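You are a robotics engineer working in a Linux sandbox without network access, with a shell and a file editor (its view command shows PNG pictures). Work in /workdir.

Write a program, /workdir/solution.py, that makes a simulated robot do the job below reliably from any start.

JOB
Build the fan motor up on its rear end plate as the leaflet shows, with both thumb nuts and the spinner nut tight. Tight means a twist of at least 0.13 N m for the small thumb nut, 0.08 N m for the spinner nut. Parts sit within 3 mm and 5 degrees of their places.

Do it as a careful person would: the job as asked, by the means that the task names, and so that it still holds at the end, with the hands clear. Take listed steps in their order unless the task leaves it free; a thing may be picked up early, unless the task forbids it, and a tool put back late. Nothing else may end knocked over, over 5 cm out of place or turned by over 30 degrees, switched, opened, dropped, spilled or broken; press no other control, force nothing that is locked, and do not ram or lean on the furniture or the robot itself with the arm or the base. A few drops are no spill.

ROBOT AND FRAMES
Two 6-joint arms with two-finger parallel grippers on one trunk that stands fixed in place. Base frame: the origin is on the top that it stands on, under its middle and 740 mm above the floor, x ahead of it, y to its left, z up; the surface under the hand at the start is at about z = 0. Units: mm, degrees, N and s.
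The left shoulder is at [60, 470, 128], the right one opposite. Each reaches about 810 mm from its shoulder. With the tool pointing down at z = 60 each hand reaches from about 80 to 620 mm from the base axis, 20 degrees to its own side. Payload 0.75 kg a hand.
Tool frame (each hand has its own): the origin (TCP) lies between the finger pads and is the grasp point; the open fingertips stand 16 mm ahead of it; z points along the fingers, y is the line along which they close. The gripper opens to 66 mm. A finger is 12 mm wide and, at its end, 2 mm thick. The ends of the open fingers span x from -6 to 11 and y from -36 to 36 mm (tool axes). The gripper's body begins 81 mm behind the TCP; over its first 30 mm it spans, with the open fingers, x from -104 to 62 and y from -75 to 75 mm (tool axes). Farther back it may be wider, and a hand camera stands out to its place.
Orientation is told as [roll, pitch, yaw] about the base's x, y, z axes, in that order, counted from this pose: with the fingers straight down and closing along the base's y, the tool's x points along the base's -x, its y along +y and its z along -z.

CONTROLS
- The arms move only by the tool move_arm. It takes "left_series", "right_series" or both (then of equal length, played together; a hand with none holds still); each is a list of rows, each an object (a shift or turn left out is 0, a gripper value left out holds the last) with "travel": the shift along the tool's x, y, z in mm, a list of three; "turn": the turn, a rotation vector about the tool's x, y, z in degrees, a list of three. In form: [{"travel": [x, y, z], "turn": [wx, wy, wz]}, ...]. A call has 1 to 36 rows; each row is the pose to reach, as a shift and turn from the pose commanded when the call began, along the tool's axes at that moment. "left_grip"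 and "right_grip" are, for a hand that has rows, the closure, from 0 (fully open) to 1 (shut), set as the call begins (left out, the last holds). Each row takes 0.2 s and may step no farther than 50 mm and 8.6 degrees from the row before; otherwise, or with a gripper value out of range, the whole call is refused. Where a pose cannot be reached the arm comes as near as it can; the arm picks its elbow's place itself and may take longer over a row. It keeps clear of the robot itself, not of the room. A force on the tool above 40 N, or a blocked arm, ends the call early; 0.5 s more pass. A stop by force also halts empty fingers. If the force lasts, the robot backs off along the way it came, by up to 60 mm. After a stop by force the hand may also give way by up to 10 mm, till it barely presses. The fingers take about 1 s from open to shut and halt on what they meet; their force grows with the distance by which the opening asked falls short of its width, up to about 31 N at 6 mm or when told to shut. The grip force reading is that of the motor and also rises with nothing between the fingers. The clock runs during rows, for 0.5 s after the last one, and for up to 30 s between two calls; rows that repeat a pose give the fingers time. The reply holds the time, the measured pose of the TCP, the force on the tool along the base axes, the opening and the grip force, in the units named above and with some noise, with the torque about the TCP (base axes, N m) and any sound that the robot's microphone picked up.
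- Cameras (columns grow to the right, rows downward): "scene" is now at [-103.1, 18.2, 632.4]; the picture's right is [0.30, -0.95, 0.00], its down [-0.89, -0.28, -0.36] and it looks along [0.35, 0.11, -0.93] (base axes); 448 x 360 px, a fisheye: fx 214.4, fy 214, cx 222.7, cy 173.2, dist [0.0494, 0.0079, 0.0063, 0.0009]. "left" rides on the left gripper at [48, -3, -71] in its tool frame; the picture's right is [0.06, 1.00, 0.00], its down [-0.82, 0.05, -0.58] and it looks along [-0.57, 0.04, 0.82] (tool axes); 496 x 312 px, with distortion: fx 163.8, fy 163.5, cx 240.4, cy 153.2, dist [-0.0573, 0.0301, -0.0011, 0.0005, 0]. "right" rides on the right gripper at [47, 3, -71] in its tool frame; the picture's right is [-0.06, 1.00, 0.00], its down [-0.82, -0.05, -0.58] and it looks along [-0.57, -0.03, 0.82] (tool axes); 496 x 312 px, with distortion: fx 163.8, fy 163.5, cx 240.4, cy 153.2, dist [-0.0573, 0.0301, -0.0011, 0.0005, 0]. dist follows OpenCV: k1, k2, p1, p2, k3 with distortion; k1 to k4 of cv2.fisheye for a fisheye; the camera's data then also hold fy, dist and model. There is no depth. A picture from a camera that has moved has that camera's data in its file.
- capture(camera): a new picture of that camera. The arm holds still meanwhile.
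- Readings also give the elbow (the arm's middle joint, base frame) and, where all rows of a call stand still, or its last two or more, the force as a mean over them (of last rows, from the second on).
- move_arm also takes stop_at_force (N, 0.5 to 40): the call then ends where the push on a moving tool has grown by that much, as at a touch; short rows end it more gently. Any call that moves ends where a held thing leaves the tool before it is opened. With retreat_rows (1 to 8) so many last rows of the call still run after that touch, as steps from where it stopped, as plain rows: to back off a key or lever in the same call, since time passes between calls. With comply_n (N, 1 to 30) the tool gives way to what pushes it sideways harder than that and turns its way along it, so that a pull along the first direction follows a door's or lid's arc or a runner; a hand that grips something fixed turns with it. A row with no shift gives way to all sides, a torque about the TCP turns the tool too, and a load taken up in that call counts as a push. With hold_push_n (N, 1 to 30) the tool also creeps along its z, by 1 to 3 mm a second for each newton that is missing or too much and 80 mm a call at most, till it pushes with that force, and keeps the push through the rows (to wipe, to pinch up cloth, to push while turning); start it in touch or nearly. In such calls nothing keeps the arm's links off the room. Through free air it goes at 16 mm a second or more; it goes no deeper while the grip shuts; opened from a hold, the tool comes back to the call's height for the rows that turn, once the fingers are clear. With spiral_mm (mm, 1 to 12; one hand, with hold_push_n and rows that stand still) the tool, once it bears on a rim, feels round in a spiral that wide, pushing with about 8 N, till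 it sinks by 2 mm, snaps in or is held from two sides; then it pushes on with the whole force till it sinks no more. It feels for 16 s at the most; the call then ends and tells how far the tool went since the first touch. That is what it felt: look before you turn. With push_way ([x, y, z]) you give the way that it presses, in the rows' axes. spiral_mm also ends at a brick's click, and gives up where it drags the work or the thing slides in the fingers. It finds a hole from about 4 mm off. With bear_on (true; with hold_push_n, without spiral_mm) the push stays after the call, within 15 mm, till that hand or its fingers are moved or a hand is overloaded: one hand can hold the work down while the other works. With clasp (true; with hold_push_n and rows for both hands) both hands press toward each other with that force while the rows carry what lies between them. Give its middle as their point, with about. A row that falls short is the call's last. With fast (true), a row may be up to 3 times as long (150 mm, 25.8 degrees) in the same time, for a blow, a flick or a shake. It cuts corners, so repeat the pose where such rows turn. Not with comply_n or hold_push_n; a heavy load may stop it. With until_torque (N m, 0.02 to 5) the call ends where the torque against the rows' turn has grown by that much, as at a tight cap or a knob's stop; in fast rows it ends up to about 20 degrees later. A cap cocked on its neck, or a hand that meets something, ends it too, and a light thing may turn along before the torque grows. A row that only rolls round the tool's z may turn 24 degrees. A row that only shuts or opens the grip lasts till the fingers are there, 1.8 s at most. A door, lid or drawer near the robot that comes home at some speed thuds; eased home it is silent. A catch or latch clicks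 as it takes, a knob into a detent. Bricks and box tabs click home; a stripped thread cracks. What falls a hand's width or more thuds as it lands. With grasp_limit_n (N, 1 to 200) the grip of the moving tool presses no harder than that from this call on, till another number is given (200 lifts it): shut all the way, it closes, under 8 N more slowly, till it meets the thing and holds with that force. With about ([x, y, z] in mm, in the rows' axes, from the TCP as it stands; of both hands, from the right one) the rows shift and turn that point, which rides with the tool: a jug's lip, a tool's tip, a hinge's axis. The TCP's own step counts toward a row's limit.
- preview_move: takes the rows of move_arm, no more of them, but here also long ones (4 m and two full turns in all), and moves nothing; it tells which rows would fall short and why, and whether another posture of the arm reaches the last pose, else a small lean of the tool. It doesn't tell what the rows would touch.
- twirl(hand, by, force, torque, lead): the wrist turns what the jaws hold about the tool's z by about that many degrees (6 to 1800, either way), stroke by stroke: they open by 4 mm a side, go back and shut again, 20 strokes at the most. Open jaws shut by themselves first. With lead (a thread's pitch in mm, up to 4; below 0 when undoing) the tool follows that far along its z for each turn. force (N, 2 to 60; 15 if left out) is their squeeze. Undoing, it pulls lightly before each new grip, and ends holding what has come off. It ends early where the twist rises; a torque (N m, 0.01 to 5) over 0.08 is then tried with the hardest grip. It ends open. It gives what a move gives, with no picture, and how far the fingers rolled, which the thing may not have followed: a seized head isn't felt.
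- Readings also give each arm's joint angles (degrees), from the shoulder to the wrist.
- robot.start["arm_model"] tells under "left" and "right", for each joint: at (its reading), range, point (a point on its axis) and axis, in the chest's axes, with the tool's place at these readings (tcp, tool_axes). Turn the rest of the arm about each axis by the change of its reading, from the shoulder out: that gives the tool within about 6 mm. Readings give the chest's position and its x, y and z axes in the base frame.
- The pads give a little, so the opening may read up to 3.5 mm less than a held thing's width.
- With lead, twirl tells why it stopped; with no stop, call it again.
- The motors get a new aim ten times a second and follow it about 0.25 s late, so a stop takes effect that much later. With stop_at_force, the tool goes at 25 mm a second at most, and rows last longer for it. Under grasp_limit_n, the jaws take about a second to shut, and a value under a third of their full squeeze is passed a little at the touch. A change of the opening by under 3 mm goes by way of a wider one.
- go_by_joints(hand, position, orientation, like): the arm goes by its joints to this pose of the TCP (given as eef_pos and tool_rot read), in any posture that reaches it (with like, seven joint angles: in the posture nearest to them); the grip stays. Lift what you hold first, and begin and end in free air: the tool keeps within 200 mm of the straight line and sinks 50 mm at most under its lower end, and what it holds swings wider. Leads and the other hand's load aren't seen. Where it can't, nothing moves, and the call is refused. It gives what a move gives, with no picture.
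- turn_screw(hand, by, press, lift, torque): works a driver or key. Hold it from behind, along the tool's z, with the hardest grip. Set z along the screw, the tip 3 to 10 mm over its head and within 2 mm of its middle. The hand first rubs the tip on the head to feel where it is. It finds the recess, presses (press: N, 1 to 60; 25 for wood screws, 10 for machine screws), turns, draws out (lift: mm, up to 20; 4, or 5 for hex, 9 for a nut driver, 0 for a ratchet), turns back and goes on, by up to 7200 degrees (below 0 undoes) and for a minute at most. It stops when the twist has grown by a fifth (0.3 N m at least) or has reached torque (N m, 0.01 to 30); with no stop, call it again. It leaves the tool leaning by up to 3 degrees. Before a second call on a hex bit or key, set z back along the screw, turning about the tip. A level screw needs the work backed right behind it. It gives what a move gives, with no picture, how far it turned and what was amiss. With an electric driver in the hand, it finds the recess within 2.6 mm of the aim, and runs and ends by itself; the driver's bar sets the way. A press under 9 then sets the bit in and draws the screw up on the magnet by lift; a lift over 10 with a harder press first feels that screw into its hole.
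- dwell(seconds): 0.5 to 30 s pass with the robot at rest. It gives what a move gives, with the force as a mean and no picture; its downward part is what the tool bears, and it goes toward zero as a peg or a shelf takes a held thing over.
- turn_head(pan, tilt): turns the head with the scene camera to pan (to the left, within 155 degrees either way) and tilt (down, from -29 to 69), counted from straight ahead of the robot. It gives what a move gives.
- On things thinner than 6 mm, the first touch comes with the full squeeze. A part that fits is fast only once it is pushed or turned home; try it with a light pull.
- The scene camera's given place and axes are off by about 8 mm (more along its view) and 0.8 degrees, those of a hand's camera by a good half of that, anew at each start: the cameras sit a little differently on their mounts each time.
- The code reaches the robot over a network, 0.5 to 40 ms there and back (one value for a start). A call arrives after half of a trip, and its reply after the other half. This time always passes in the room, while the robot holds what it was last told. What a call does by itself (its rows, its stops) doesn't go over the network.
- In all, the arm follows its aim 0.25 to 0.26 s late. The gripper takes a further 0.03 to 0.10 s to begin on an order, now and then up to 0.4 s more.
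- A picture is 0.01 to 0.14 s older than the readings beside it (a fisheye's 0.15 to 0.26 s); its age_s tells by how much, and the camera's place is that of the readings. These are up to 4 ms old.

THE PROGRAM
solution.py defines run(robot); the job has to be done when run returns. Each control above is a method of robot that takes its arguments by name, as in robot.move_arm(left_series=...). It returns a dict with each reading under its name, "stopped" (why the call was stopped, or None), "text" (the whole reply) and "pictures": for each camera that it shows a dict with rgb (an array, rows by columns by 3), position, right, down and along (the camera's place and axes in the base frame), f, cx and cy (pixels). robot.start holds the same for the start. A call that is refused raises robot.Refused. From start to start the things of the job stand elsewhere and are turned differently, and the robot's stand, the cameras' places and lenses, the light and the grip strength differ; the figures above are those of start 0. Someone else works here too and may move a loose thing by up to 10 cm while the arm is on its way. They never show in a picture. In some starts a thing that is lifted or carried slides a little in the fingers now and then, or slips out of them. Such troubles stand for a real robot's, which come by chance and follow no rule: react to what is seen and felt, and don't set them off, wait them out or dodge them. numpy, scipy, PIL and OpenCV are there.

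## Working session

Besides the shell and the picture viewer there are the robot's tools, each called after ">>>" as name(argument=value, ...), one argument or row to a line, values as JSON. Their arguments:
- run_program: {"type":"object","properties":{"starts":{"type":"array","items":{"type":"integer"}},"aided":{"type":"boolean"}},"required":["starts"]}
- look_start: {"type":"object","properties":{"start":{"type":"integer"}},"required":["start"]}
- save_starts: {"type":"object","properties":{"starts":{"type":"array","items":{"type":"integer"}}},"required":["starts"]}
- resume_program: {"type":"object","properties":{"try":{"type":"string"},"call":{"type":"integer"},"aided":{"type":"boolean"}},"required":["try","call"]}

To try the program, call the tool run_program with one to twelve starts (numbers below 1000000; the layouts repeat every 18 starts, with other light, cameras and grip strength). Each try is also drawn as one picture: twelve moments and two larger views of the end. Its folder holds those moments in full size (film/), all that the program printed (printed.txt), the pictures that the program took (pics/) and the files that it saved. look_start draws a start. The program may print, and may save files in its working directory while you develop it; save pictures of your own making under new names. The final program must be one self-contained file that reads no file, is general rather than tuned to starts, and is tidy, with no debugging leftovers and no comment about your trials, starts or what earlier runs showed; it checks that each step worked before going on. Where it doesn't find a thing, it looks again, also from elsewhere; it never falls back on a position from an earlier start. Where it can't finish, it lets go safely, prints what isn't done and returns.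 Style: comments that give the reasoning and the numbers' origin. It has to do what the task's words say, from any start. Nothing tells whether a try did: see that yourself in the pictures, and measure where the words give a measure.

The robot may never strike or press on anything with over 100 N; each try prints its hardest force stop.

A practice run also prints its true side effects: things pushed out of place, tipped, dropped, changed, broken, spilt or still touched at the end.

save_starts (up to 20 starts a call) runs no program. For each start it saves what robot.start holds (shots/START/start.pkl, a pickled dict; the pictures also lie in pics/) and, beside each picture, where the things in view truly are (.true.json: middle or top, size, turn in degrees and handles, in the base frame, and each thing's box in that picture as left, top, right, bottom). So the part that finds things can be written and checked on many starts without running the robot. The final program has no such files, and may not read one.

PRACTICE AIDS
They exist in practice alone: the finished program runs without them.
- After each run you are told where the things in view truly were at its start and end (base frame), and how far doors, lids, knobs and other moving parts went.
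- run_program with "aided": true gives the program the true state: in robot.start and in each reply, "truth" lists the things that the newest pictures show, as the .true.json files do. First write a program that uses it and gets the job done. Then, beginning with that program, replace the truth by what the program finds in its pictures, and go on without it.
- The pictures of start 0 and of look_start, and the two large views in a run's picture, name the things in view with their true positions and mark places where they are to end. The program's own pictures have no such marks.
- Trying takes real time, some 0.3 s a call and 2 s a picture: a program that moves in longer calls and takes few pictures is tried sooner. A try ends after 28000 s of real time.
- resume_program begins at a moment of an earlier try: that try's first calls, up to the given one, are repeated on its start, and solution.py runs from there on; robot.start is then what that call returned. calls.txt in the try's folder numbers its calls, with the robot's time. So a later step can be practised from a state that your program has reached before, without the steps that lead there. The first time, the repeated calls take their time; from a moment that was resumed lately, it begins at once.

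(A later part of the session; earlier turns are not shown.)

```bash
cd /workdir && cat src/a_head.py src/b_kin.py src/h_arm.py
```

```text
"""Builds the fan motor on its rear end plate, in the order of the leaflet."""
from dataclasses import dataclass

import cv2
import numpy as np
from scipy.optimize import least_squares
from scipy.spatial import ConvexHull, KDTree
from scipy.spatial.transform import Rotation

UP = np.array([0.0, 0.0, 1.0])


# ---------------------------------------------------------------- kinematics

DOWN = np.diag([-1.0, 1.0, -1.0])       # tool axes at orientation [0, 0, 0]
# Link lengths, from robot.start["arm_model"].
UPPER_ARM = np.array([59.55, 0.0, 300.0])
FOREARM = 300.0
HAND = 200.0
TIP = np.array([3.3, 0.45, 16.0])       # the middle between the fingertips, in the tool frame
FULL_OPENING = 66.0
SIGN = {"left": 1, "right": -1}


def turn(vector):
    """Rotation matrix of a rotation vector in degrees."""
    return Rotation.from_rotvec(vector, degrees=True).as_matrix()


def turn_between(a, b):
    """Rotation vector in degrees (outer frame) that takes the axes a to b."""
    return Rotation.from_matrix(b @ a.T).as_rotvec(degrees=True)


def about_y(angle):
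    c, s = np.cos(np.radians(angle)), np.sin(np.radians(angle))
    return np.array([[c, 0, s], [0, 1, 0], [-s, 0, c]])


def about_z(angle):
    c, s = np.cos(np.radians(angle)), np.sin(np.radians(angle))
    return np.array([[c, -s, 0], [s, c, 0], [0, 0, 1]])


def tool_axes(yaw, pitch=0.0, roll=0.0):
    return Rotation.from_euler("xyz", [roll, pitch, yaw], degrees=True).as_matrix() @ DOWN


def wrap(angle, period=360.0):
    return (angle + period / 2) % period - period / 2


def shoulder(side):
    return np.array([60.0, 470.0 * SIGN[side], 128.0])


def forward(side, q):
    """Tool position and axes for six joint angles."""
    s = SIGN[side]
    axes = about_z(-s * q[0]) @ about_y(q[1])
    elbow = shoulder(side) + axes @ UPPER_ARM
    axes = axes @ about_y(q[2])
    wrist = elbow + axes[:, 2] * FOREARM
    axes = axes @ about_z(-s * q[3]) @ about_y(q[4]) @ about_z(-s * q[5])
    return wrist + axes[:, 2] * HAND, axes


def inverse(side, position, axes):
    """Joint angles, elbow up. Beyond its reach the arm comes out straight."""
    s = SIGN[side]
    wrist = position - axes[:, 2] * HAND - shoulder(side)
    span, upper = np.linalg.norm(wrist), np.linalg.norm(UPPER_ARM)
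    crank = np.arctan2(UPPER_ARM[0], UPPER_ARM[2])
    lift = np.arccos(np.clip((upper**2 + span**2 - FOREARM**2) / (2 * upper * span), -1, 1))
    bend = np.arccos(np.clip((span**2 - upper**2 - FOREARM**2) / (2 * upper * FOREARM), -1, 1))
    swing, q1, q2 = np.degrees([np.arctan2(wrist[1], wrist[0]),
                                np.arctan2(np.hypot(*wrist[:2]), wrist[2]) - lift - crank,
                                bend + crank])
    m = (about_z(swing) @ about_y(q1 + q2)).T @ axes
    q3, q4, q5 = np.degrees([np.arctan2(m[1, 2], m[0, 2]), np.arccos(m[2, 2]),
                             np.arctan2(m[2, 1], -m[2, 0])])
    return np.array([-s * swing, q1, q2, -s * q3, q4, -s * q5])


def gravity(side, q):
    """How much of its full gravity load each joint bears (about 1 when stretched out)."""
    upper = np.sin(np.radians(q[1] + 11.2))
    fore = np.sin(np.radians(q[1] + q[2]))
    hand = about_y(q[1] + q[2]) @ about_z(-SIGN[side] * q[3]) @ about_y(q[4])[:, 2]
    return np.array([0, 0.75 * upper + 0.55 * fore + 0.2 * hand[0], fore + 0.35 * hand[0],
                     SIGN[side] * hand[1] * np.cos(np.radians(q[1] + q[2] - 90)), hand[0], 0])


# Where the hand cameras sit in the tool frame, by the data beside their pictures.
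MOUNT = {"left": (np.array([47.7, -2.6, -71.8]), turn([-28.07, -26.47, 83.63])),
         "right": (np.array([47.3, 2.9, -71.5]), turn([-26.86, -28.53, 90.21]))}


class Errors:
    """How one arm truly stands, given its readings: offset and sag of each joint, seat of the camera."""

    SPREAD = np.array([0.8, 0.6, 0.7, 2.5, 2.5, 2.5, 0.3, 0.6, 0.4, 0.4, 3.5, 3.5, 3.5, 0.3, 0.3, 0.3])

    def __init__(self, side, values=None):
        self.side = side
        self.values = np.zeros(len(self.SPREAD)) if values is None else values

    def joint_error(self, q):
        return self.values[:6] + np.r_[0, self.values[6:10], 0] * gravity(self.side, q)

    def tool(self, q):
        return forward(self.side, q + self.joint_error(q))

    def mount(self):
        position, axes = MOUNT[self.side]
        return position + self.values[10:13], turn(self.values[13:16]) @ axes

    def camera(self, q):
        (position, axes), (offset, turned) = self.tool(q), self.mount()
        return position + axes @ offset, axes @ turned

    def joints(self, position, axes):
        """The readings at which the tool truly has this pose."""
        true = inverse(self.side, position, axes)
        return true - self.joint_error(true - self.joint_error(true))


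# ---------------------------------------------------------------------- arms

# Friction holds each joint back by about this much (degrees) on its way.
SLACK = np.array([0.27, 0.55, 0.45, 0.3, 0.12, 0.27])
STRAIGHTEST = 26.0          # the elbow's reading; at 11 degrees the arm is stretched out


class Trouble(Exception):
    """A step did not work."""


class Arm:
    """Moves one arm by the true pose of its fingertips, making up for friction and sag."""

    def __init__(self, robot, side):
        self.robot, self.side, self.errors = robot, side, Errors(side)
        self.lead = np.zeros(6)         # how far each joint's command is ahead of the joint
        self.held = None                # the thing in the fingers, told in the frame of their tips
        self.read(robot.start)

    def read(self, reply):
        roll, pitch, yaw = reply[self.side + "_tool_rot"]
        self.q = inverse(self.side, np.array(reply[self.side + "_eef_pos"]), tool_axes(yaw, pitch, roll))
        position, self.axes = self.errors.tool(self.q)
        self.tip = position + self.axes @ TIP
        self.opening = reply[self.side + "_grip_width"]
        self.reply = reply
        return reply

    def joints(self, tip, axes):
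        return self.errors.joints(tip - axes @ TIP, axes)

    def reaches(self, tip, axes):
        """Whether the pose can be had with the elbow still bent and the wrist clear of its stops."""
        q = self.joints(tip, axes)
        return STRAIGHTEST < q[2] < 168 and abs(q[3]) < 80 and 15 < q[4] < 122 and abs(q[5]) < 165

    def leaned(self, tip, axes):
        """These axes, leaning away from the shoulder as far as it takes to reach the point."""
        outward = (tip - shoulder(self.side)) * [1, 1, 0]
        hinge = np.cross(outward, UP) / np.linalg.norm(outward)
        for angle in range(0, 42, 2):
            if self.joints(tip, turn(angle * hinge) @ axes)[2] > STRAIGHTEST:
                break
        return turn(angle * hinge) @ axes

    def command(self, q, lead):
        """The commanded pose that leaves the joints at q; the shoulder and elbow sag by half a degree."""
        return forward(self.side, q + lead - np.array([0, 0.45, 0.45, 0, 0, 0]) * gravity(self.side, q))

    def rows(self, poses):
        start, start_axes = self.command(self.q, self.lead)
        rows = [np.zeros(6)]
        for position, axes in poses:
            row = np.r_[(position - start) @ start_axes, turn_between(start_axes, axes) @ start_axes]
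            # A row may step 50 mm and 8.6 degrees at most.
            far = np.linalg.norm(row[:3] - rows[-1][:3]) / 49
            wide = np.linalg.norm(turn_between(turn(rows[-1][3:]), turn(row[3:]))) / 8.4
            rows += list(np.linspace(rows[-1], row, int(max(far, wide)) + 2)[1:])
        return [{"travel": row[:3].tolist(), "turn": row[3:].tolist()} for row in rows[1:]]

    def send(self, rows, opening=None, **options):
        options[self.side + "_series"] = rows
        if opening is not None:
            options[self.side + "_grip"] = float(np.clip(1 - opening / FULL_OPENING, 0, 1))
        self.read(self.robot.move_arm(**options))
        if self.reply["stopped"]:
            self.lead = np.zeros(6)     # a stop sets the command to where the arm is
            if not {"spiral_mm", "until_torque"} & set(options):
                raise Trouble(self.reply["stopped"])

    def follow(self, path, **options):
        """Goes through a list of joint angles, each joint's command leading by its friction."""
        # 26 rows turn by less than half a circle, so their rotation vectors do not flip.
        for first in range(0, len(path), 26):
            lead, start, last, poses = self.lead, self.q, self.q, []
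            for q in path[first:first + 26]:
                lead, last = np.where(abs(q - last) > 0.03, np.sign(q - last) * SLACK, lead), q
                poses.append(self.command(q, lead))
            self.send(self.rows(poses), **options)
            # Where a joint stops is partly chance, so only half of its miss is put down to the command.
            blame = np.where(abs(last - start) > 0.3, 0.5, 0)
            self.lead = np.clip(lead - (1 - blame) * (self.q - last), -2 * SLACK, 2 * SLACK)

    def path(self, poses, step=35.0):
        """Joint angles along straight lines through the poses (tip, axes), a row apart."""
        path, tip, axes = [], self.tip, self.axes
        for next_tip, next_axes in poses:
            turning = turn_between(axes, next_axes)
            if abs(turning[2]) > 60:
                # The wrist has stops, so a wide turn goes the way that its joint can.
                rolled = (self.joints(next_tip, next_axes) - self.joints(tip, axes))[5] * SIGN[self.side]
                if rolled * turning[2] < 0:
                    turning = turning * (1 - 360 / np.linalg.norm(turning))
            count = int(max(1, np.ceil(np.linalg.norm(next_tip - tip) / step), np.ceil(np.linalg.norm(turning) / 6.5)))
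            path += [self.joints(tip + (next_tip - tip) * i / count, turn(turning * i / count) @ axes)
                     for i in range(1, count + 1)]
            tip, axes = next_tip, next_axes
        return path

    def go(self, *poses, step=35.0, rest=1, **options):
        path = self.path(poses, step)
        self.follow(path + path[-1:] * rest, **options)
        if np.linalg.norm(self.tip - poses[-1][0]) > 15:
            self.lead = np.zeros(6)
            raise Trouble(f"the {self.side} hand fell short of its pose")

    def rest(self, rows=2, **options):
        self.send([{"travel": [0, 0, 0]}] * rows, **options)

    def roll(self, angle, pace=23.5, wait=0, **options):
        """Turns the hand about its own axis, clockwise as seen from above, after waiting for some rows.

        Returns the torque against the turn, with the wrist's friction in it."""
        count, before = int(abs(angle) / pace) + 1, self.q
        steps = [0] * wait + [angle * i / count for i in range(1, count + 1)] + [angle]
        self.send([{"turn": [0, 0, float(step)]} for step in steps], **options)
        if not self.reply["stopped"]:
            self.lead = np.r_[(self.lead + before - self.q)[:5], np.sign(self.q - before)[5] * SLACK[5]]
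        return self.reply[self.side + "_moment"][2]

    def roll_to(self, axes, **options):
        self.roll(SIGN[self.side] * (self.q - self.joints(self.tip, axes))[5], **options)

    def settle(self, tip, axes, tolerance=0.7, tries=5, rise=7.0):
        """Comes down onto a pose. Joints that stick cannot be nudged, so a miss means a new approach."""
        goal = self.joints(tip, axes)
        above = self.joints(tip + rise * UP, axes)
        way = np.where([0, 1, 1, 0, 1, 0], np.sign(goal - above), 1)
        # Joints that the descent does not move are backed off by enough to take up their slack.
        above = goal - way * np.maximum(abs(goal - above), [0.2, 0.4, 0.4, 0.6, 0.4, 0.8])
        for attempt in range(tries):
            poses = [self.command(above, -way * SLACK)] * 2
            poses += [self.command(goal + (above - goal) * left, way * SLACK) for left in (0.75, 0.5, 0.25, 0, 0)]
            self.send(self.rows(poses))
            self.lead = way * SLACK - (self.q - goal) * (0.5 if attempt else 0.3)
            off = self.tip - tip
            if np.hypot(off[0], off[1]) < tolerance and abs(off[2]) < 2 * tolerance:
                break
        return off

    def downward(self):
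        """The way straight down, along the commanded tool's axes."""
        start, axes = self.command(self.q, self.lead)
        way = (self.command(self.joints(self.tip - 30 * UP, self.axes), self.lead)[0] - start) @ axes
        return way / np.linalg.norm(way)

    def press(self, newtons, distance=0.0, **options):
        """Sinks straight down till the tool bears on something with that force, or for about that distance."""
        # Through free air it goes 2 to 3 mm a row.
        self.rest(int(np.clip(distance / 2.3 + 2, 2, 36)), hold_push_n=newtons, push_way=self.downward().tolist(), **options)

    def ease(self):
        """Takes the push off after a press, which leaves the command about 11 mm below the hand."""
        if not self.reply["stopped"]:
            self.send([{"travel": (-8 * self.downward()).tolist()}])
        self.lead = np.zeros(6)

    def carried(self):
        return self.held.out_of(self.tip, self.axes)

    def pose_for(self, foot, axes):
        """The hand's pose with these axes that puts the held thing's foot at a point."""
        return foot - axes @ self.held.position, axes

    def look(self):
        picture = self.robot.capture(camera=self.side)["pictures"][self.side]
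        return View(picture, self.errors, self.q, self.opening)
```

```bash
cd /workdir && cat src/g_parts.py src/k_bench.py src/i_room.py
```

```text
# --------------------------------------------------------------------- parts

@dataclass(eq=False)
class Kind:
    """What the parts of one kind have in common. Sizes and colours are measured from pictures of them."""
    name: str
    shape: list             # solids, standing on z = 0
    rings: tuple            # a height, and the diameters of circles there that show from above
    paint: tuple            # diameter and height of a circle on which it has its colour
    colour: tuple           # logarithms of red / green, blue / green and brightness, against the table's
    colour_spread: tuple
    width: float = 0.0      # where it is gripped
    grip: float = 0.0       # the fingertips above its foot
    feet: tuple = (0.0,)    # heights at which it may lie
    square: bool = False

    @property
    def height(self):
        return max(solid.top for solid in self.shape)

    @property
    def large(self):
        return self.height > 25 or self.width > 25


def ring(width, height, bore, rings=()):
    return [Prism(width, 0, height, holes=[(0, 0, bore)], rings=rings)]


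CENTRE = (0.0, 0.0)
STUDS = [(22.75, -22.75), (-22.75, 22.75)]
VENTS = [(19.05, 19.05, 9.7), (-19.05, -19.05, 9.7)]
PLATE_LEVEL = 30.0          # the rear end plate's top above the table: the fixture's z = 0
STUD_TOP = 70.0
RAIL = 17.0                 # the wooden rests that bearings and washers lie on

FIXTURE = Kind("rear end plate",
               [Prism(58, -4, 0, corner=6.4, holes=VENTS + [(0, 0, 9.3)]), Prism(25.3, 0, 2.6, holes=[(0, 0, 21.2)]),
                Prism(73.4, -PLATE_LEVEL, -18.2, corner=4, length=111.7)]
               + [Prism(5, 0, STUD_TOP, at=stud) for stud in STUDS]
               + [Prism(8, -18.2, -18.1, at=(x, y)) for x in (-28.9, 28.9) for y in (-49, 49)],
               (3, (24, 9.3)), (36, 0), (-0.1, 0.19, 0.42), (0.06, 0.07, 0.25), feet=(PLATE_LEVEL,))
BEARING = Kind("bearing", ring(22, 7, 8, rings=(17.6, 12.2)),
               (7, (22, 12.2)), (15, 7), (-0.08, 0.17, -0.25), (0.06, 0.07, 0.3), 22, 3.8, (RAIL, 0))
SLEEVE = Kind("sleeve", ring(11.9, 16, 6.4),
              (16, (11.9, 6.4)), (9, 14), (-0.09, 0.16, 0.23), (0.06, 0.07, 0.25), 12, 10)
STATOR = Kind("stator", [Prism(58, 8, 28, corner=6.6, holes=[(*stud, 8) for stud in STUDS] + [(0, 0, 32.3)]),
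                         Prism(49, 28, 34.5, holes=[(0, 0, 34.4)]), Prism(49, 0, 8, holes=[(0, 0, 34.4)])],
              (33, (49, 34.4)), (42, 34), (0.38, -0.26, -0.36), (0.12, 0.12, 0.3), 58, 15, square=True)
ROTOR = Kind("rotor", [Prism(7, 0, 26), Prism(30, 26, 45), Prism(7, 45, 91.5), Prism(5.3, 91.5, 127)],
             (45, (30,)), (20, 45), (-0.09, 0.17, 0.1), (0.06, 0.07, 0.3), 7, 82)
SPACER = Kind("red spacer", ring(13.8, 12.5, 7.8),
              (13, (13.8, 7.8)), (10.5, 11), (0.7, 0.1, -0.33), (0.22, 0.1, 0.3), 14, 6)
PLATE = Kind("front end plate", [Prism(58, 0, 4, corner=6.4, holes=[(*stud, 6.2) for stud in STUDS] + VENTS + [(0, 0, 9.6)]),
                                 Prism(25.4, 4, 7.3, holes=[(0, 0, 9.6)])],
             (7.3, (25.4, 9.6)), (36, 4), (-0.12, 0.18, 0.38), (0.06, 0.07, 0.25), 58, -0.3, (1.7, 8.7, 16.7), square=True)
WASHER = Kind("washer", ring(14.4, 2.3, 7),
              (3, (14.4, 7)), (10.7, 2), (0.0, 0.07, -0.5), (0.1, 0.1, 0.25), 14.5, -1.5, (RAIL, 0))
NUT = Kind("thumb nut", ring(16.5, 14, 6.5),
           (13, (16.5, 6.5)), (11.5, 13), (0.02, -0.4, 0.1), (0.12, 0.16, 0.4), 16.5, 6)
COLLAR = Kind("blue collar", ring(17.8, 8.3, 6.2),
              (9, (17.8, 6.2)), (12, 8), (-0.38, 0.59, -0.03), (0.14, 0.14, 0.3), 18, 2.5)
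IMPELLER = Kind("impeller", ring(28, 21.5, 7.5) + [Blades(120, 0, 12)],
                (20, (28, 7.5)), (20, 21), (-0.75, 0.21, -0.04), (0.22, 0.1, 0.3), 28, 17)
SPINNER = Kind("spinner nut", [Prism(23.4, 0, 10), Dome(22.3, 10, 23.3)],
               (9, (23.4,)), (14, 18), (-0.05, 0.16, -0.86), (0.08, 0.08, 0.28), 23.5, 3.5)
KINDS = [FIXTURE, STATOR, IMPELLER, ROTOR, PLATE, SPINNER, BEARING, COLLAR, SPACER, NUT, WASHER, SLEEVE]


@dataclass(eq=False)
class Step:
    """One part's place on the rear end plate. Heights are those of its foot, and add up from the parts' sizes."""
    kind: Kind
    at: tuple
    seat: float         # where it ends
    entries: tuple      # where, on its way down, it meets a post or a hole
    thread: float = 0.0     # how far above its seat it rests before it is screwed down


SHAFT_TOP = 118.5
STEPS = [Step(BEARING, CENTRE, 0, (3,)),
         *[Step(SLEEVE, stud, 0, (STUD_TOP,)) for stud in STUDS],
         Step(STATOR, CENTRE, 8, (STUD_TOP - 8,)),
         Step(ROTOR, CENTRE, -8.7, (19,)),
         Step(SPACER, CENTRE, 36.3, (SHAFT_TOP,)),
         Step(BEARING, CENTRE, 49, (SHAFT_TOP,)),
         *[Step(SLEEVE, stud, 36, (STUD_TOP,)) for stud in STUDS],
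         Step(PLATE, CENTRE, 52, (SHAFT_TOP + 2, STUD_TOP)),
         *[Step(WASHER, stud, 56.3, (STUD_TOP + 1,)) for stud in STUDS],
         *[Step(NUT, stud, 59, (STUD_TOP,), 6.3) for stud in STUDS],
         Step(COLLAR, CENTRE, 79.5, (SHAFT_TOP,)),
         Step(IMPELLER, CENTRE, 88.7, (SHAFT_TOP,)),
         Step(SPINNER, CENTRE, 111, (SHAFT_TOP,), 6.0)]


# ------------------------------------------------------------------ planning

TABLE = np.array([[-40.0, -440.0], [620.0, 600.0]])     # the corners of what the hands can reach of it
WORK_YAW = -45.0        # against the rear plate: the fingers then open across the line of studs and shaft


def mid_table(tip):
    """The nearest point where the hand can turn, clear of the mast, the leaflet and the arms' feet."""
    return np.clip(tip, [200, -320, 0], [380, 320, 500])


def out_of_reach(places):
    """How far places lie beyond where the left hand, which builds the motor, grips with ease from above."""
    return np.linalg.norm(places - shoulder("left")[:2], axis=-1) - 550


@dataclass
class Grasp:
    arm: Arm
    axes: np.ndarray
    opening: float
    direct: bool        # whether the part can go onto the motor in this grip
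    room: float
    merit: float


class Bench:
    """What is known to stand where, and the ways of the hands among it."""

    def __init__(self):
        self.wanted = [step.kind for step in STEPS]     # the kinds that are still loose
        self.loose = {}                 # the parts found of them, with their merits
        self.built = []                 # the rear end plate and the parts on it
        self.tall = np.zeros((0, 3))    # spots on high things, such as the leaflets
        self.clutter = np.zeros((0, 2))     # edges of low things, such as the wooden rests
        self.doubted = []               # sightings that did not hold from near
        self.faint = []                 # parts that were taken for gone
        self.tried = []                 # parts, with the axes of the hand that went for them

    def place_of(self, step):
        return Thing(step.kind, self.built[0].at(*step.at, step.seat), self.built[0].axes)

    def things(self, without=None):
        return [thing for thing in self.built + list(self.loose) if thing is not without]

    def obstacles(self, without=None):
        return np.vstack([OWN_PARTS, self.tall] + [thing.cloud() for thing in self.things(without)])

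    def note_tall(self, points):
        for thing in self.things():
            points = points[~covers(thing, points, 12)]
        points = points[points[:, 2] > 30]
        # A spot with no neighbours is a mismatch.
        self.tall = points[KDTree(points).query_ball_point(points, 30, return_length=True) >= 3]

    def note_clutter(self, patch):
        # The table's grain stays under 0.3.
        edges = np.max([abs(patch.edges(level)) for level in (9, RAIL, 26)], axis=0)
        points = patch.place(np.argwhere(edges[::2, ::2] > 0.4) * 2)
        for thing in self.loose:
            points = points[~covers(thing, points, 10 if thing.kind.large else 6)]
        inside = ((self.clutter >= patch.low) & (self.clutter < patch.place(patch.size))).all(1)
        self.clutter = np.vstack([self.clutter[~inside], points])

    def missing(self, view):
        """The loose parts that a view should show well, and does not."""
        gone = []
        for thing in self.loose:
            if (np.linalg.norm(view.position - thing.position) < 320 and nearest_views([view], thing, 1)
                    and not any(alike(thing, other) for other in self.faint)):
                others = [other for other in self.things(thing) if np.linalg.norm(other.position - thing.position) < 200]
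                # Parts that are there score 0.4 or more, the bare table 0.3 at most.
                if (len(thing.edges(view, others)[0]) > 0.7 * len(thing.edges(view)[0])
                        and search(thing, [view], 5, others=others)[1] < 0.33):
                    gone.append(thing)
        return gone

    def carry_height(self, arm):
        """A height at which the fingertips, and what hangs below them, pass over all parts."""
        hang = arm.held.kind.grip + 0.3 * np.ptp(arm.held.cloud()[:, 0]) / 2 if arm.held else 0
        return max([170] + [thing.position[2] + thing.kind.height + 16 + hang for thing in self.things()])

    def room_at(self, arm, thing, axes, opening, obstacles):
        """How clear the hand stays as it comes to a part and grips it; None where it cannot get there."""
        tip, above = thing.at(z=thing.kind.grip), thing.at(z=thing.kind.height + 22)
        wrist, foot = (tip - axes[:, 2] * HAND)[:2], shoulder(arm.side)[:2]
        # The forearm, some 70 mm wide, must pass the mast, and the hand's body the low things.
        if (not arm.reaches(tip, axes) or np.linalg.norm(np.linspace(foot, wrist, 40), axis=1).min() < 78
                or (tip + BODY_CORNERS @ axes.T)[..., 2].min() < 32):
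            return None
        high = np.r_[tip[:2], 180]
        poses = [(tip, opening), (tip, thing.kind.width), (above, min(FULL_OPENING, thing.kind.width + 36))]
        poses += [(point, FULL_OPENING) for point in np.linspace(high, mid_table(high), 3)]
        return min(clearance(point, arm.leaned(point, axes), width, obstacles) for point, width in poses)

    def grasps(self, arm, thing, yaws, pitches, obstacles):
        kind = thing.kind
        obstacles = obstacles[np.linalg.norm(obstacles[:, :2] - thing.position[:2], axis=1) < 280]
        clutter = self.clutter[np.linalg.norm(self.clutter - thing.position[:2], axis=1) < 60] - thing.position[:2]
        for yaw in yaws:
            for pitch in pitches:
                axes = thing.axes @ tool_axes(yaw - thing.yaw(), pitch)
                for gap in (16, 9):
                    opening = min(FULL_OPENING, kind.width + gap)
                    room = self.room_at(arm, thing, axes, opening, obstacles)
                    if room is None:
                        break
                    along, across = abs(clutter @ about_z(yaw)[:2, :2]).T
                    under = ((along < 10) & (across > kind.width / 2) & (across < opening / 2 + 8)).sum()
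                    lowest = thing.at(z=kind.grip)[2] - abs(axes[2, 1]) * opening / 2 - abs(axes[2, 0]) * 6
                    direct = arm.side == "left" and pitch == 0
                    failures = sum(alike(thing, other) and abs(axes[:, 1] @ old[:, 1]) > 0.85 for other, old in self.tried)
                    # Room counts up to 9 mm; clutter under the fingers, a detour and an odd pose count against it.
                    merit = (min(room, 9) + 0.03 * room - 0.25 * under - 0.15 * abs(pitch) - 4 * (not direct) - 2 * (gap < 16)
                             + 2 * min(lowest, 0) - abs(arm.joints(thing.position, axes)[5]) / 120 - 3 * failures)
                    yield Grasp(arm, axes, opening, direct, room, merit)
                    if room > 7:
                        break

    def spots(self, thing, side):
        """Free places in this hand's reach. Those away from the motor and within the left hand's reach come first."""
        places = np.array([(x, y) for x in range(110, 430, 10) for y in range(-260, 400, 10)], float)
        reach = np.linalg.norm(places - shoulder(side)[:2], axis=1)
        places = places[(reach > 240) & (reach < 570)]
        radius = np.linalg.norm(thing.cloud()[:, :2] - thing.position[:2], axis=1).max()
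        room = KDTree(np.vstack([self.obstacles(thing)[:, :2], self.clutter])).query(places)[0] - radius
        near = np.maximum(0, 150 - np.linalg.norm(places - self.built[0].position[:2], axis=1))
        merit = np.minimum(room, 40) - 0.3 * near - 0.02 * np.linalg.norm(places - thing.position[:2], axis=1)
        merit -= np.where(out_of_reach(places) > 0, 60 + out_of_reach(places), 0)
        return [places[i] for i in np.argsort(-merit) if room[i] > 4]


# ---------------------------------------------------------------- clearances

def box(x, y, z):
    return np.array([(a, b, c) for a in x for b in y for c in z], float)


# The hand's outline, counted from the middle between the fingertips. A finger (y from its pad) is
# measured from pictures; the body is as the robot's data give it.
FINGER = hull(np.array([(x, y, z) for xs, ys, z in [((-6, 6), (0, 2), 0.5), ((-18, 13), (3, 18), -35),
                                                    ((-28, 26), (5, 28), -58), ((-28, 26), (5, 28), -96)]
                        for x in xs for y in ys], float))
BODY_CORNERS = np.array([box((-30, 26), (-76, 76), (-150, -88)), box((-108, 0), (-30, 30), (-160, -94)),
                         box((20, 66), (-15, 15), (-105, -88)), box((41, 66), (-15, 15), (-105, -70)),
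                         box((-40, 40), (-40, 40), (-260, -120))])
BODY = [hull(corners) for corners in BODY_CORNERS]


def clearance(tip, axes, opening, cloud):
    """How near the hand comes to a cloud of points (below 0: it would hit one)."""
    local = (cloud - tip) @ axes
    local = local[(abs(local[:, :2]) < 150).all(1) & (local[:, 2] < 40)]
    if not len(local):
        return 40.0
    mirrored = np.c_[local[:, 0], abs(local[:, 1]) - opening / 2, local[:, 2]]
    return min(40.0, *[(points @ normals.T - offsets).max(1).min()
                       for points, (normals, offsets) in [(mirrored, FINGER)] + [(local, body) for body in BODY]])


def post(x, y, radius, top):
    return np.vstack([circle((x, y), radius, z, 10.0)[:, :3] for z in np.arange(top, 0, -15.0)])


# The robot's own mast and the feet of its arms.
OWN_PARTS = np.vstack([post(0, 0, 60, 12), post(0, 0, 45, 45), post(0, 0, 30, 450)]
                      + [post(60, y, 110, 20) for y in (-470, 470)]
                      + [post(60, y, 60, 170) for y in (-470, 470)])
```

```bash
cd /workdir && cat src/l_job.py
```

```text
# ------------------------------------------------------------------ handling

# The left hand's round over the table (x, y, z of the tips, yaw, pitch, roll); the right hand's is its mirror
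# image. The tilts and turns let the pictures tell the errors of the single joints apart.
ROUND = [(260, 440, 200, 0, 0, 0), (380, 420, 190, 0, 8, 0), (380, 280, 175, 0, 0, 10), (380, 140, 190, 0, 5, -10),
         (360, 20, 175, 0, 0, 0), (270, 20, 190, 0, 10, 0), (270, 160, 175, 0, 15, 0), (270, 300, 190, 0, -12, 0),
         (150, 250, 175, 0, 10, 0), (150, 130, 190, 0, 0, 12), (160, 20, 175, 0, 8, 0),
         (170, 60, 175, -60, 0, 0), (290, 30, 175, -90, 0, 0), (330, 150, 180, -100, 10, 0), (340, 290, 190, -90, 0, -12),
         (300, 410, 175, -120, 0, 0), (200, 240, 175, -170, 0, 0),
         (180, 130, 180, 80, 0, 0), (310, 70, 175, 70, 0, 0), (330, 230, 180, 90, 10, 0), (300, 370, 175, 90, 0, 12)]
LOOKOUTS = [(side, (x, sign * y, z), about_z(sign * yaw) @ tool_axes(0, pitch, sign * roll))
            for side, sign in SIGN.items() for x, y, z, yaw, pitch, roll in ROUND if side == "left" or y < 400]

OFF_AXIS = np.array([2.5, 0, 0])    # from a nut to the fingertips' middle, so that it lies near the wrist's axis


class Handling:
    """Finds the parts, picks them up and sets them down."""

    def __init__(self, robot):
        self.arms = {side: Arm(robot, side) for side in SIGN}
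        self.left, self.right = self.arms.values()
        self.out = {self.left, self.right}      # the arms that are not parked
        self.bench = Bench()
        self.views = {}                         # the newest view from each lookout
        self.unsure = None                      # a place where the hands may have upset something

    # Ways

    def travel(self, arm, tip, axes, **options):
        """Goes up, across and down, with the other arm out of the way."""
        if arm not in self.out:
            for other in list(self.out):
                self.park(other)
            self.out.add(arm)
        height = self.bench.carry_height(arm)
        start, end = np.r_[arm.tip[:2], max(height, arm.tip[2])], np.r_[tip[:2], max(height, tip[2])]
        points = [arm.tip + 25 * UP, start, start] if arm.tip[2] < height - 25 else [start]
        poses = [(point, arm.axes) for point in points]
        if np.linalg.norm(turn_between(arm.axes, axes)) > 35 or np.linalg.norm(end - start) > 170:
            poses += [(mid_table(start), arm.axes), (mid_table(end), axes)]
        poses += [(end, axes)] + [(np.array(tip, float), axes)] * bool(tip[2] < height)
        arm.go(*[(point, arm.leaned(point, turned)) for point, turned in poses], rest=2, **options)

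    def park(self, arm):
        self.travel(arm, np.array([250.0, 420 * SIGN[arm.side], 230]), tool_axes(0))
        self.out.discard(arm)

    # Looking

    def look_from(self, numbers):
        for number in sorted(numbers):
            side, tip, axes = LOOKOUTS[number]
            self.travel(self.arms[side], np.array(tip, float), axes, opening=FULL_OPENING, step=42)
            self.views[number] = self.arms[side].look()
            note("survey", number, quiet=True)  #dev
        return [self.views[number] for number in numbers]

    def first_survey(self):
        """Calibrates the arms on a round of pictures, and finds the rear end plate and the parts in them."""
        bench = self.bench
        self.park(self.right)
        for _ in range(2):
            views = self.look_from(range(len(LOOKOUTS)))
            calibration = Calibration(views, {side: arm.errors for side, arm in self.arms.items()})
            found = find(Patch(views, *TABLE), [FIXTURE] + bench.wanted, {}, [], [])
            if any(thing.kind is FIXTURE and merit > 0.4 for thing, merit in found.items()):
                break
        else:
            raise Trouble("the rear end plate is not to be seen")
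        calibration.add_landmarks([thing for thing, merit in found.items() if merit > 0.45 and thing.kind is not PLATE])
        for arm in self.arms.values():
            arm.read(arm.reply)
        for thing, merit in found.items():
            lean = 2 * (thing.kind is PLATE)
            thing = fit(thing, nearest_views(views, thing, 8), [5, 5, 4, lean, lean, 2], reaches=(4, 3, 2, 1.5, 1, 1))[0]
            if thing.kind is FIXTURE:
                bench.built.append(thing)
            else:
                bench.loose[levelled(thing)] = merit
        bench.note_tall(calibration.points)
        bench.note_clutter(Patch(views, *TABLE))
        note("errors", {side: arm.errors.values for side, arm in self.arms.items()}, quiet=True)  #dev
        note("found", bench.loose)  #dev
        # Close views from three sides give the plate's pose in the posture that the arm will work in.
        views, above = [], bench.built[0].at(z=115)
        self.travel(self.left, above, tool_axes(45))
        for yaw in (45, WORK_YAW, -135):
            self.left.go((above, tool_axes(yaw)), rest=2)
            views.append(self.left.look())
        note("fixture", bench.built[0])  #dev
        bench.built[0], share = fit(bench.built[0], views, [2, 2, 1, 0, 0, 1], list(bench.loose))
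        note("fixture", bench.built[0], share)  #dev
        if share < 0.3:
            raise Trouble("the rear end plate could not be measured")

    def survey(self, place=None):
        """Looks again for the loose parts round a place, or all over the table."""
        bench, numbers, corners = self.bench, list(self.views), TABLE
        if place is not None:
            spot = np.r_[place[:2], 10][None]
            numbers = sorted((number for number in numbers if self.views[number].shows(spot)[0]),
                             key=lambda number: np.linalg.norm(self.views[number].position - spot))[:9]
            # Things are moved by up to 100 mm.
            corners = place[:2] + np.array([[-130], [130]])
        patch = Patch(self.look_from(numbers), *corners)
        # What the new views would not show well stays as it is known.
        known = {thing: merit for thing, merit in bench.loose.items()
                 if (abs(thing.position[:2] - corners.mean(0)) > np.ptp(corners, axis=0) / 2 - 30).any()
                 or len(nearest_views(patch.views, thing, 3)) < 3}
        found = find(patch, bench.wanted, known, bench.built, bench.doubted)
        bench.loose = {levelled(thing): merit for thing, merit in found.items()}
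        bench.note_clutter(patch)
        note("found", place, bench.loose)  #dev

    def watch(self, arm):
        """Takes a picture, and makes sure that the parts in it are still where they were."""
        view = arm.look()
        gone = self.bench.missing(view)
        note("watch", gone, quiet=not gone)  #dev
        if gone:
            for thing in gone:
                del self.bench.loose[thing]
            self.survey(gone[0].position)
            self.bench.faint += gone
            raise Trouble(f"a {gone[0].kind.name} was not where it had been")
        return view

    def part(self, kind):
        """A loose part of a kind: of those that were seen well the nearest to the motor, as it may get in the way."""
        for _ in range(2):
            parts = [thing for thing in self.bench.loose if thing.kind is kind]
            if parts:
                return max(parts, key=lambda thing: (min(self.bench.loose[thing], 0.5),
                                                     -np.linalg.norm(thing.position - self.bench.built[0].position)))
            self.survey()
        raise Trouble(f"no {kind.name} is to be seen")

    # Picking up and setting down

    def best_grasp(self, thing, more=()):
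        """The best way for either hand to take a part, even if more things were to stand about."""
        if thing.kind.square:
            yaws = thing.yaw() + np.arange(0, 360, 90)
        elif thing.kind is WASHER and thing.position[2] > 5:
            # It is too thin to be gripped above its rail, so the fingers go down on either side of that.
            yaws = across_rail(list(self.views.values()), thing) + np.array([90, -90])
        else:
            yaws = np.arange(0, 360, 15)
        obstacles = np.vstack([self.bench.obstacles(thing)] + [other.cloud() for other in more])
        grasps = list(self.bench.grasps(self.left, thing, yaws, [0], obstacles))
        if not any(grasp.merit > 5 for grasp in grasps):
            grasps += self.bench.grasps(self.left, thing, yaws, [-24, -12, 12, 24, 32], obstacles)
            # The right hand helps if it can pass the part on, or else to bring it nearer.
            if (any(out_of_reach(spot) < 0 for spot in self.bench.spots(thing, "right")[:1])
                    or not any(grasp.room > 3 for grasp in grasps)):
                grasps += self.bench.grasps(self.right, thing, yaws, [-24, -12, 0, 12, 24], obstacles)
        return max(grasps, key=lambda grasp: grasp.merit + 3 * min(grasp.room - 1.5, 0), default=None)

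    def pick(self, thing, grasp):
        if grasp is None or grasp.room < -3:
            raise Trouble(f"the fingers have no room at the {thing.kind.name}")
        arm, axes, kind = grasp.arm, grasp.axes, thing.kind
        note("pick", thing, arm.side, "yaw %.0f lean %.0f room %.1f merit %.1f open %.0f" % (np.degrees(np.arctan2(-axes[0, 1], axes[1, 1])), np.degrees(np.arccos(min(1, -axes[2, 2]))), grasp.room, grasp.merit, grasp.opening))  #dev
        self.travel(arm, np.r_[thing.position[:2], self.bench.carry_height(arm)], axes, opening=FULL_OPENING)
        self.watch(arm)
        above = thing.at(z=kind.height + 22)
        arm.go((above, arm.leaned(above, axes)), opening=min(FULL_OPENING, kind.width + 36), rest=2)
        view, others = self.watch(arm), self.bench.things(thing)
        seen, score = search(thing, [view], 8, others=others)
        lean = 1.5 * (thing.tilt() > 1)
        seen, share = fit(seen, [view], [2, 2, 0.3, lean, lean, 3 * kind.square], others)
        note("seen", seen, seen.position - thing.position, score, share, colour_misfit(seen, [view]))  #dev
        if score < 0.38:
            del self.bench.loose[thing]
            self.bench.doubted.append(thing)
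            self.survey(thing.position)
            raise Trouble(f"the {kind.name} did not show from near")
        self.bench.tried.append((thing, axes))
        self.unsure = thing.position
        axes = seen.axes @ thing.axes.T @ axes
        tip = seen.at(z=kind.grip) + axes @ OFF_AXIS * (kind in (NUT, SPINNER) and grasp.direct)
        tip[2] = max(tip[2], 1.0 + 6 * abs(axes[2, 0]))
        above = tip + (kind.height - kind.grip + 4) * UP
        arm.go((above, arm.leaned(above, axes)), opening=grasp.opening)
        arm.settle(tip + min(kind.height - kind.grip + 3, 15) * UP, axes, 1.0)
        arm.go((tip + UP, axes), step=5)
        if kind is WASHER and seen.position[2] < 5:
            arm.press(2, 3)
            arm.ease()
        elif abs(arm.tip - tip).max() > 0.8:
            arm.settle(tip, axes, 0.7, tries=3, rise=5)
        arm.rest(1, opening=0)
        note("shut", arm.tip - tip, arm.opening, arm.reply[arm.side + "_grip_force"])  #dev
        del self.bench.loose[thing]
        # Closing, the fingers centre it between them.
        arm.held = seen.within(arm.tip, arm.axes)
        arm.held.position[1] = 0
        self.check_grip(arm)
        arm.go((arm.tip + 22 * UP, arm.leaned(arm.tip + 22 * UP, axes)), step=7, rest=2)
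        self.examine(arm)
        self.unsure = None

    def check_grip(self, arm):
        # The pads give, so the opening reads up to 3.5 mm less than the width.
        if not -3.5 < arm.opening - arm.held.kind.width < 2:
            raise Trouble(f"the {arm.held.kind.name} is not held right")

    def examine(self, arm):
        """Measures how the part sits in the fingers."""
        self.check_grip(arm)
        view = arm.look()
        seen, share = fit(arm.carried(), [view], [0.6, 0.5, 0.15, 0.5, 0.7, 2 * arm.held.kind.square], frame=arm.axes)
        note("held", arm.held, seen.within(arm.tip, arm.axes).position - arm.held.position, share, arm.opening)  #dev
        arm.held = seen.within(arm.tip, arm.axes)

    def lower(self, arm, height, newtons):
        """Lowers the held part till it bears on something. Returns how far its foot then is above a height."""
        left = arm.carried().position[2] - height
        for _ in range(12):
            arm.press(newtons, left + 3)
            self.check_grip(arm)
            before, left = left, arm.carried().position[2] - height
            note("press", left, quiet=True)  #dev
            if left < 0.8 or before - left < 1.2:
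                break
        return left

    def set_down(self, arm):
        """Stands the held part on a free spot, from where the left hand can take it well."""
        bench, held = self.bench, arm.held
        kind, obstacles, best = held.kind, bench.obstacles(), (-np.inf, None, None)
        for spot in bench.spots(Thing(kind, arm.carried().position), arm.side)[:150]:
            for yaw in range(0, 360, 30):
                thing = Thing(kind, (*spot, min(kind.feet)), about_z(yaw))
                axes = thing.axes @ held.axes.T
                room = bench.room_at(arm, thing, axes, min(FULL_OPENING, kind.width + 12), obstacles)
                if room is not None:
                    best = max(best, (min(room, 12) - abs(arm.joints(thing.position, axes)[5]) / 120, thing, axes),
                               key=lambda option: option[0])
            if best[0] > 8:
                break
        room, thing, axes = best
        if room < 0:
            raise Trouble(f"there is no free spot for the {kind.name}")
        note("set down", thing, room)  #dev
        self.travel(arm, *arm.pose_for(thing.at(z=16), axes))
        self.examine(arm)
        axes = thing.axes @ arm.held.axes.T
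        arm.settle(*arm.pose_for(thing.at(z=4), axes), 1.5)
        self.lower(arm, thing.position[2] + max(0, -kind.grip), 2)
        arm.ease()
        down = arm.carried()
        note("down", down)  #dev
        self.release(arm)
        above = np.r_[arm.tip[:2], kind.height + 15]
        arm.go((above, arm.leaned(above, axes)), step=12)
        thing = Thing(kind, (*down.position[:2], thing.position[2]), about_z(down.yaw()))
        bench.loose[thing] = 1.0
        return thing

    def release(self, arm, gap=11):
        arm.rest(3, opening=min(FULL_OPENING, arm.held.kind.width + gap))
        arm.held = None

    def shift(self, thing):
        """Moves a part to a free spot."""
        grasp = self.best_grasp(thing)
        self.pick(thing, grasp)
        return self.set_down(grasp.arm)

    def recover(self):
        """After a trouble: puts down what is still held, and looks again where things may have moved.

        Tells whether it put something down."""
        put_down = False
        for arm in self.arms.values():
            if arm.held is not None:
                try:
                    self.check_grip(arm)
                    self.set_down(arm)
                    put_down = True
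                except Trouble:
                    self.unsure = arm.carried().position
                    arm.rest(3, opening=min(FULL_OPENING, max(arm.opening, arm.held.kind.width) + 11))
                    arm.held = None
        if self.unsure is not None:
            self.survey(self.unsure)
            self.unsure = None
        return put_down
```

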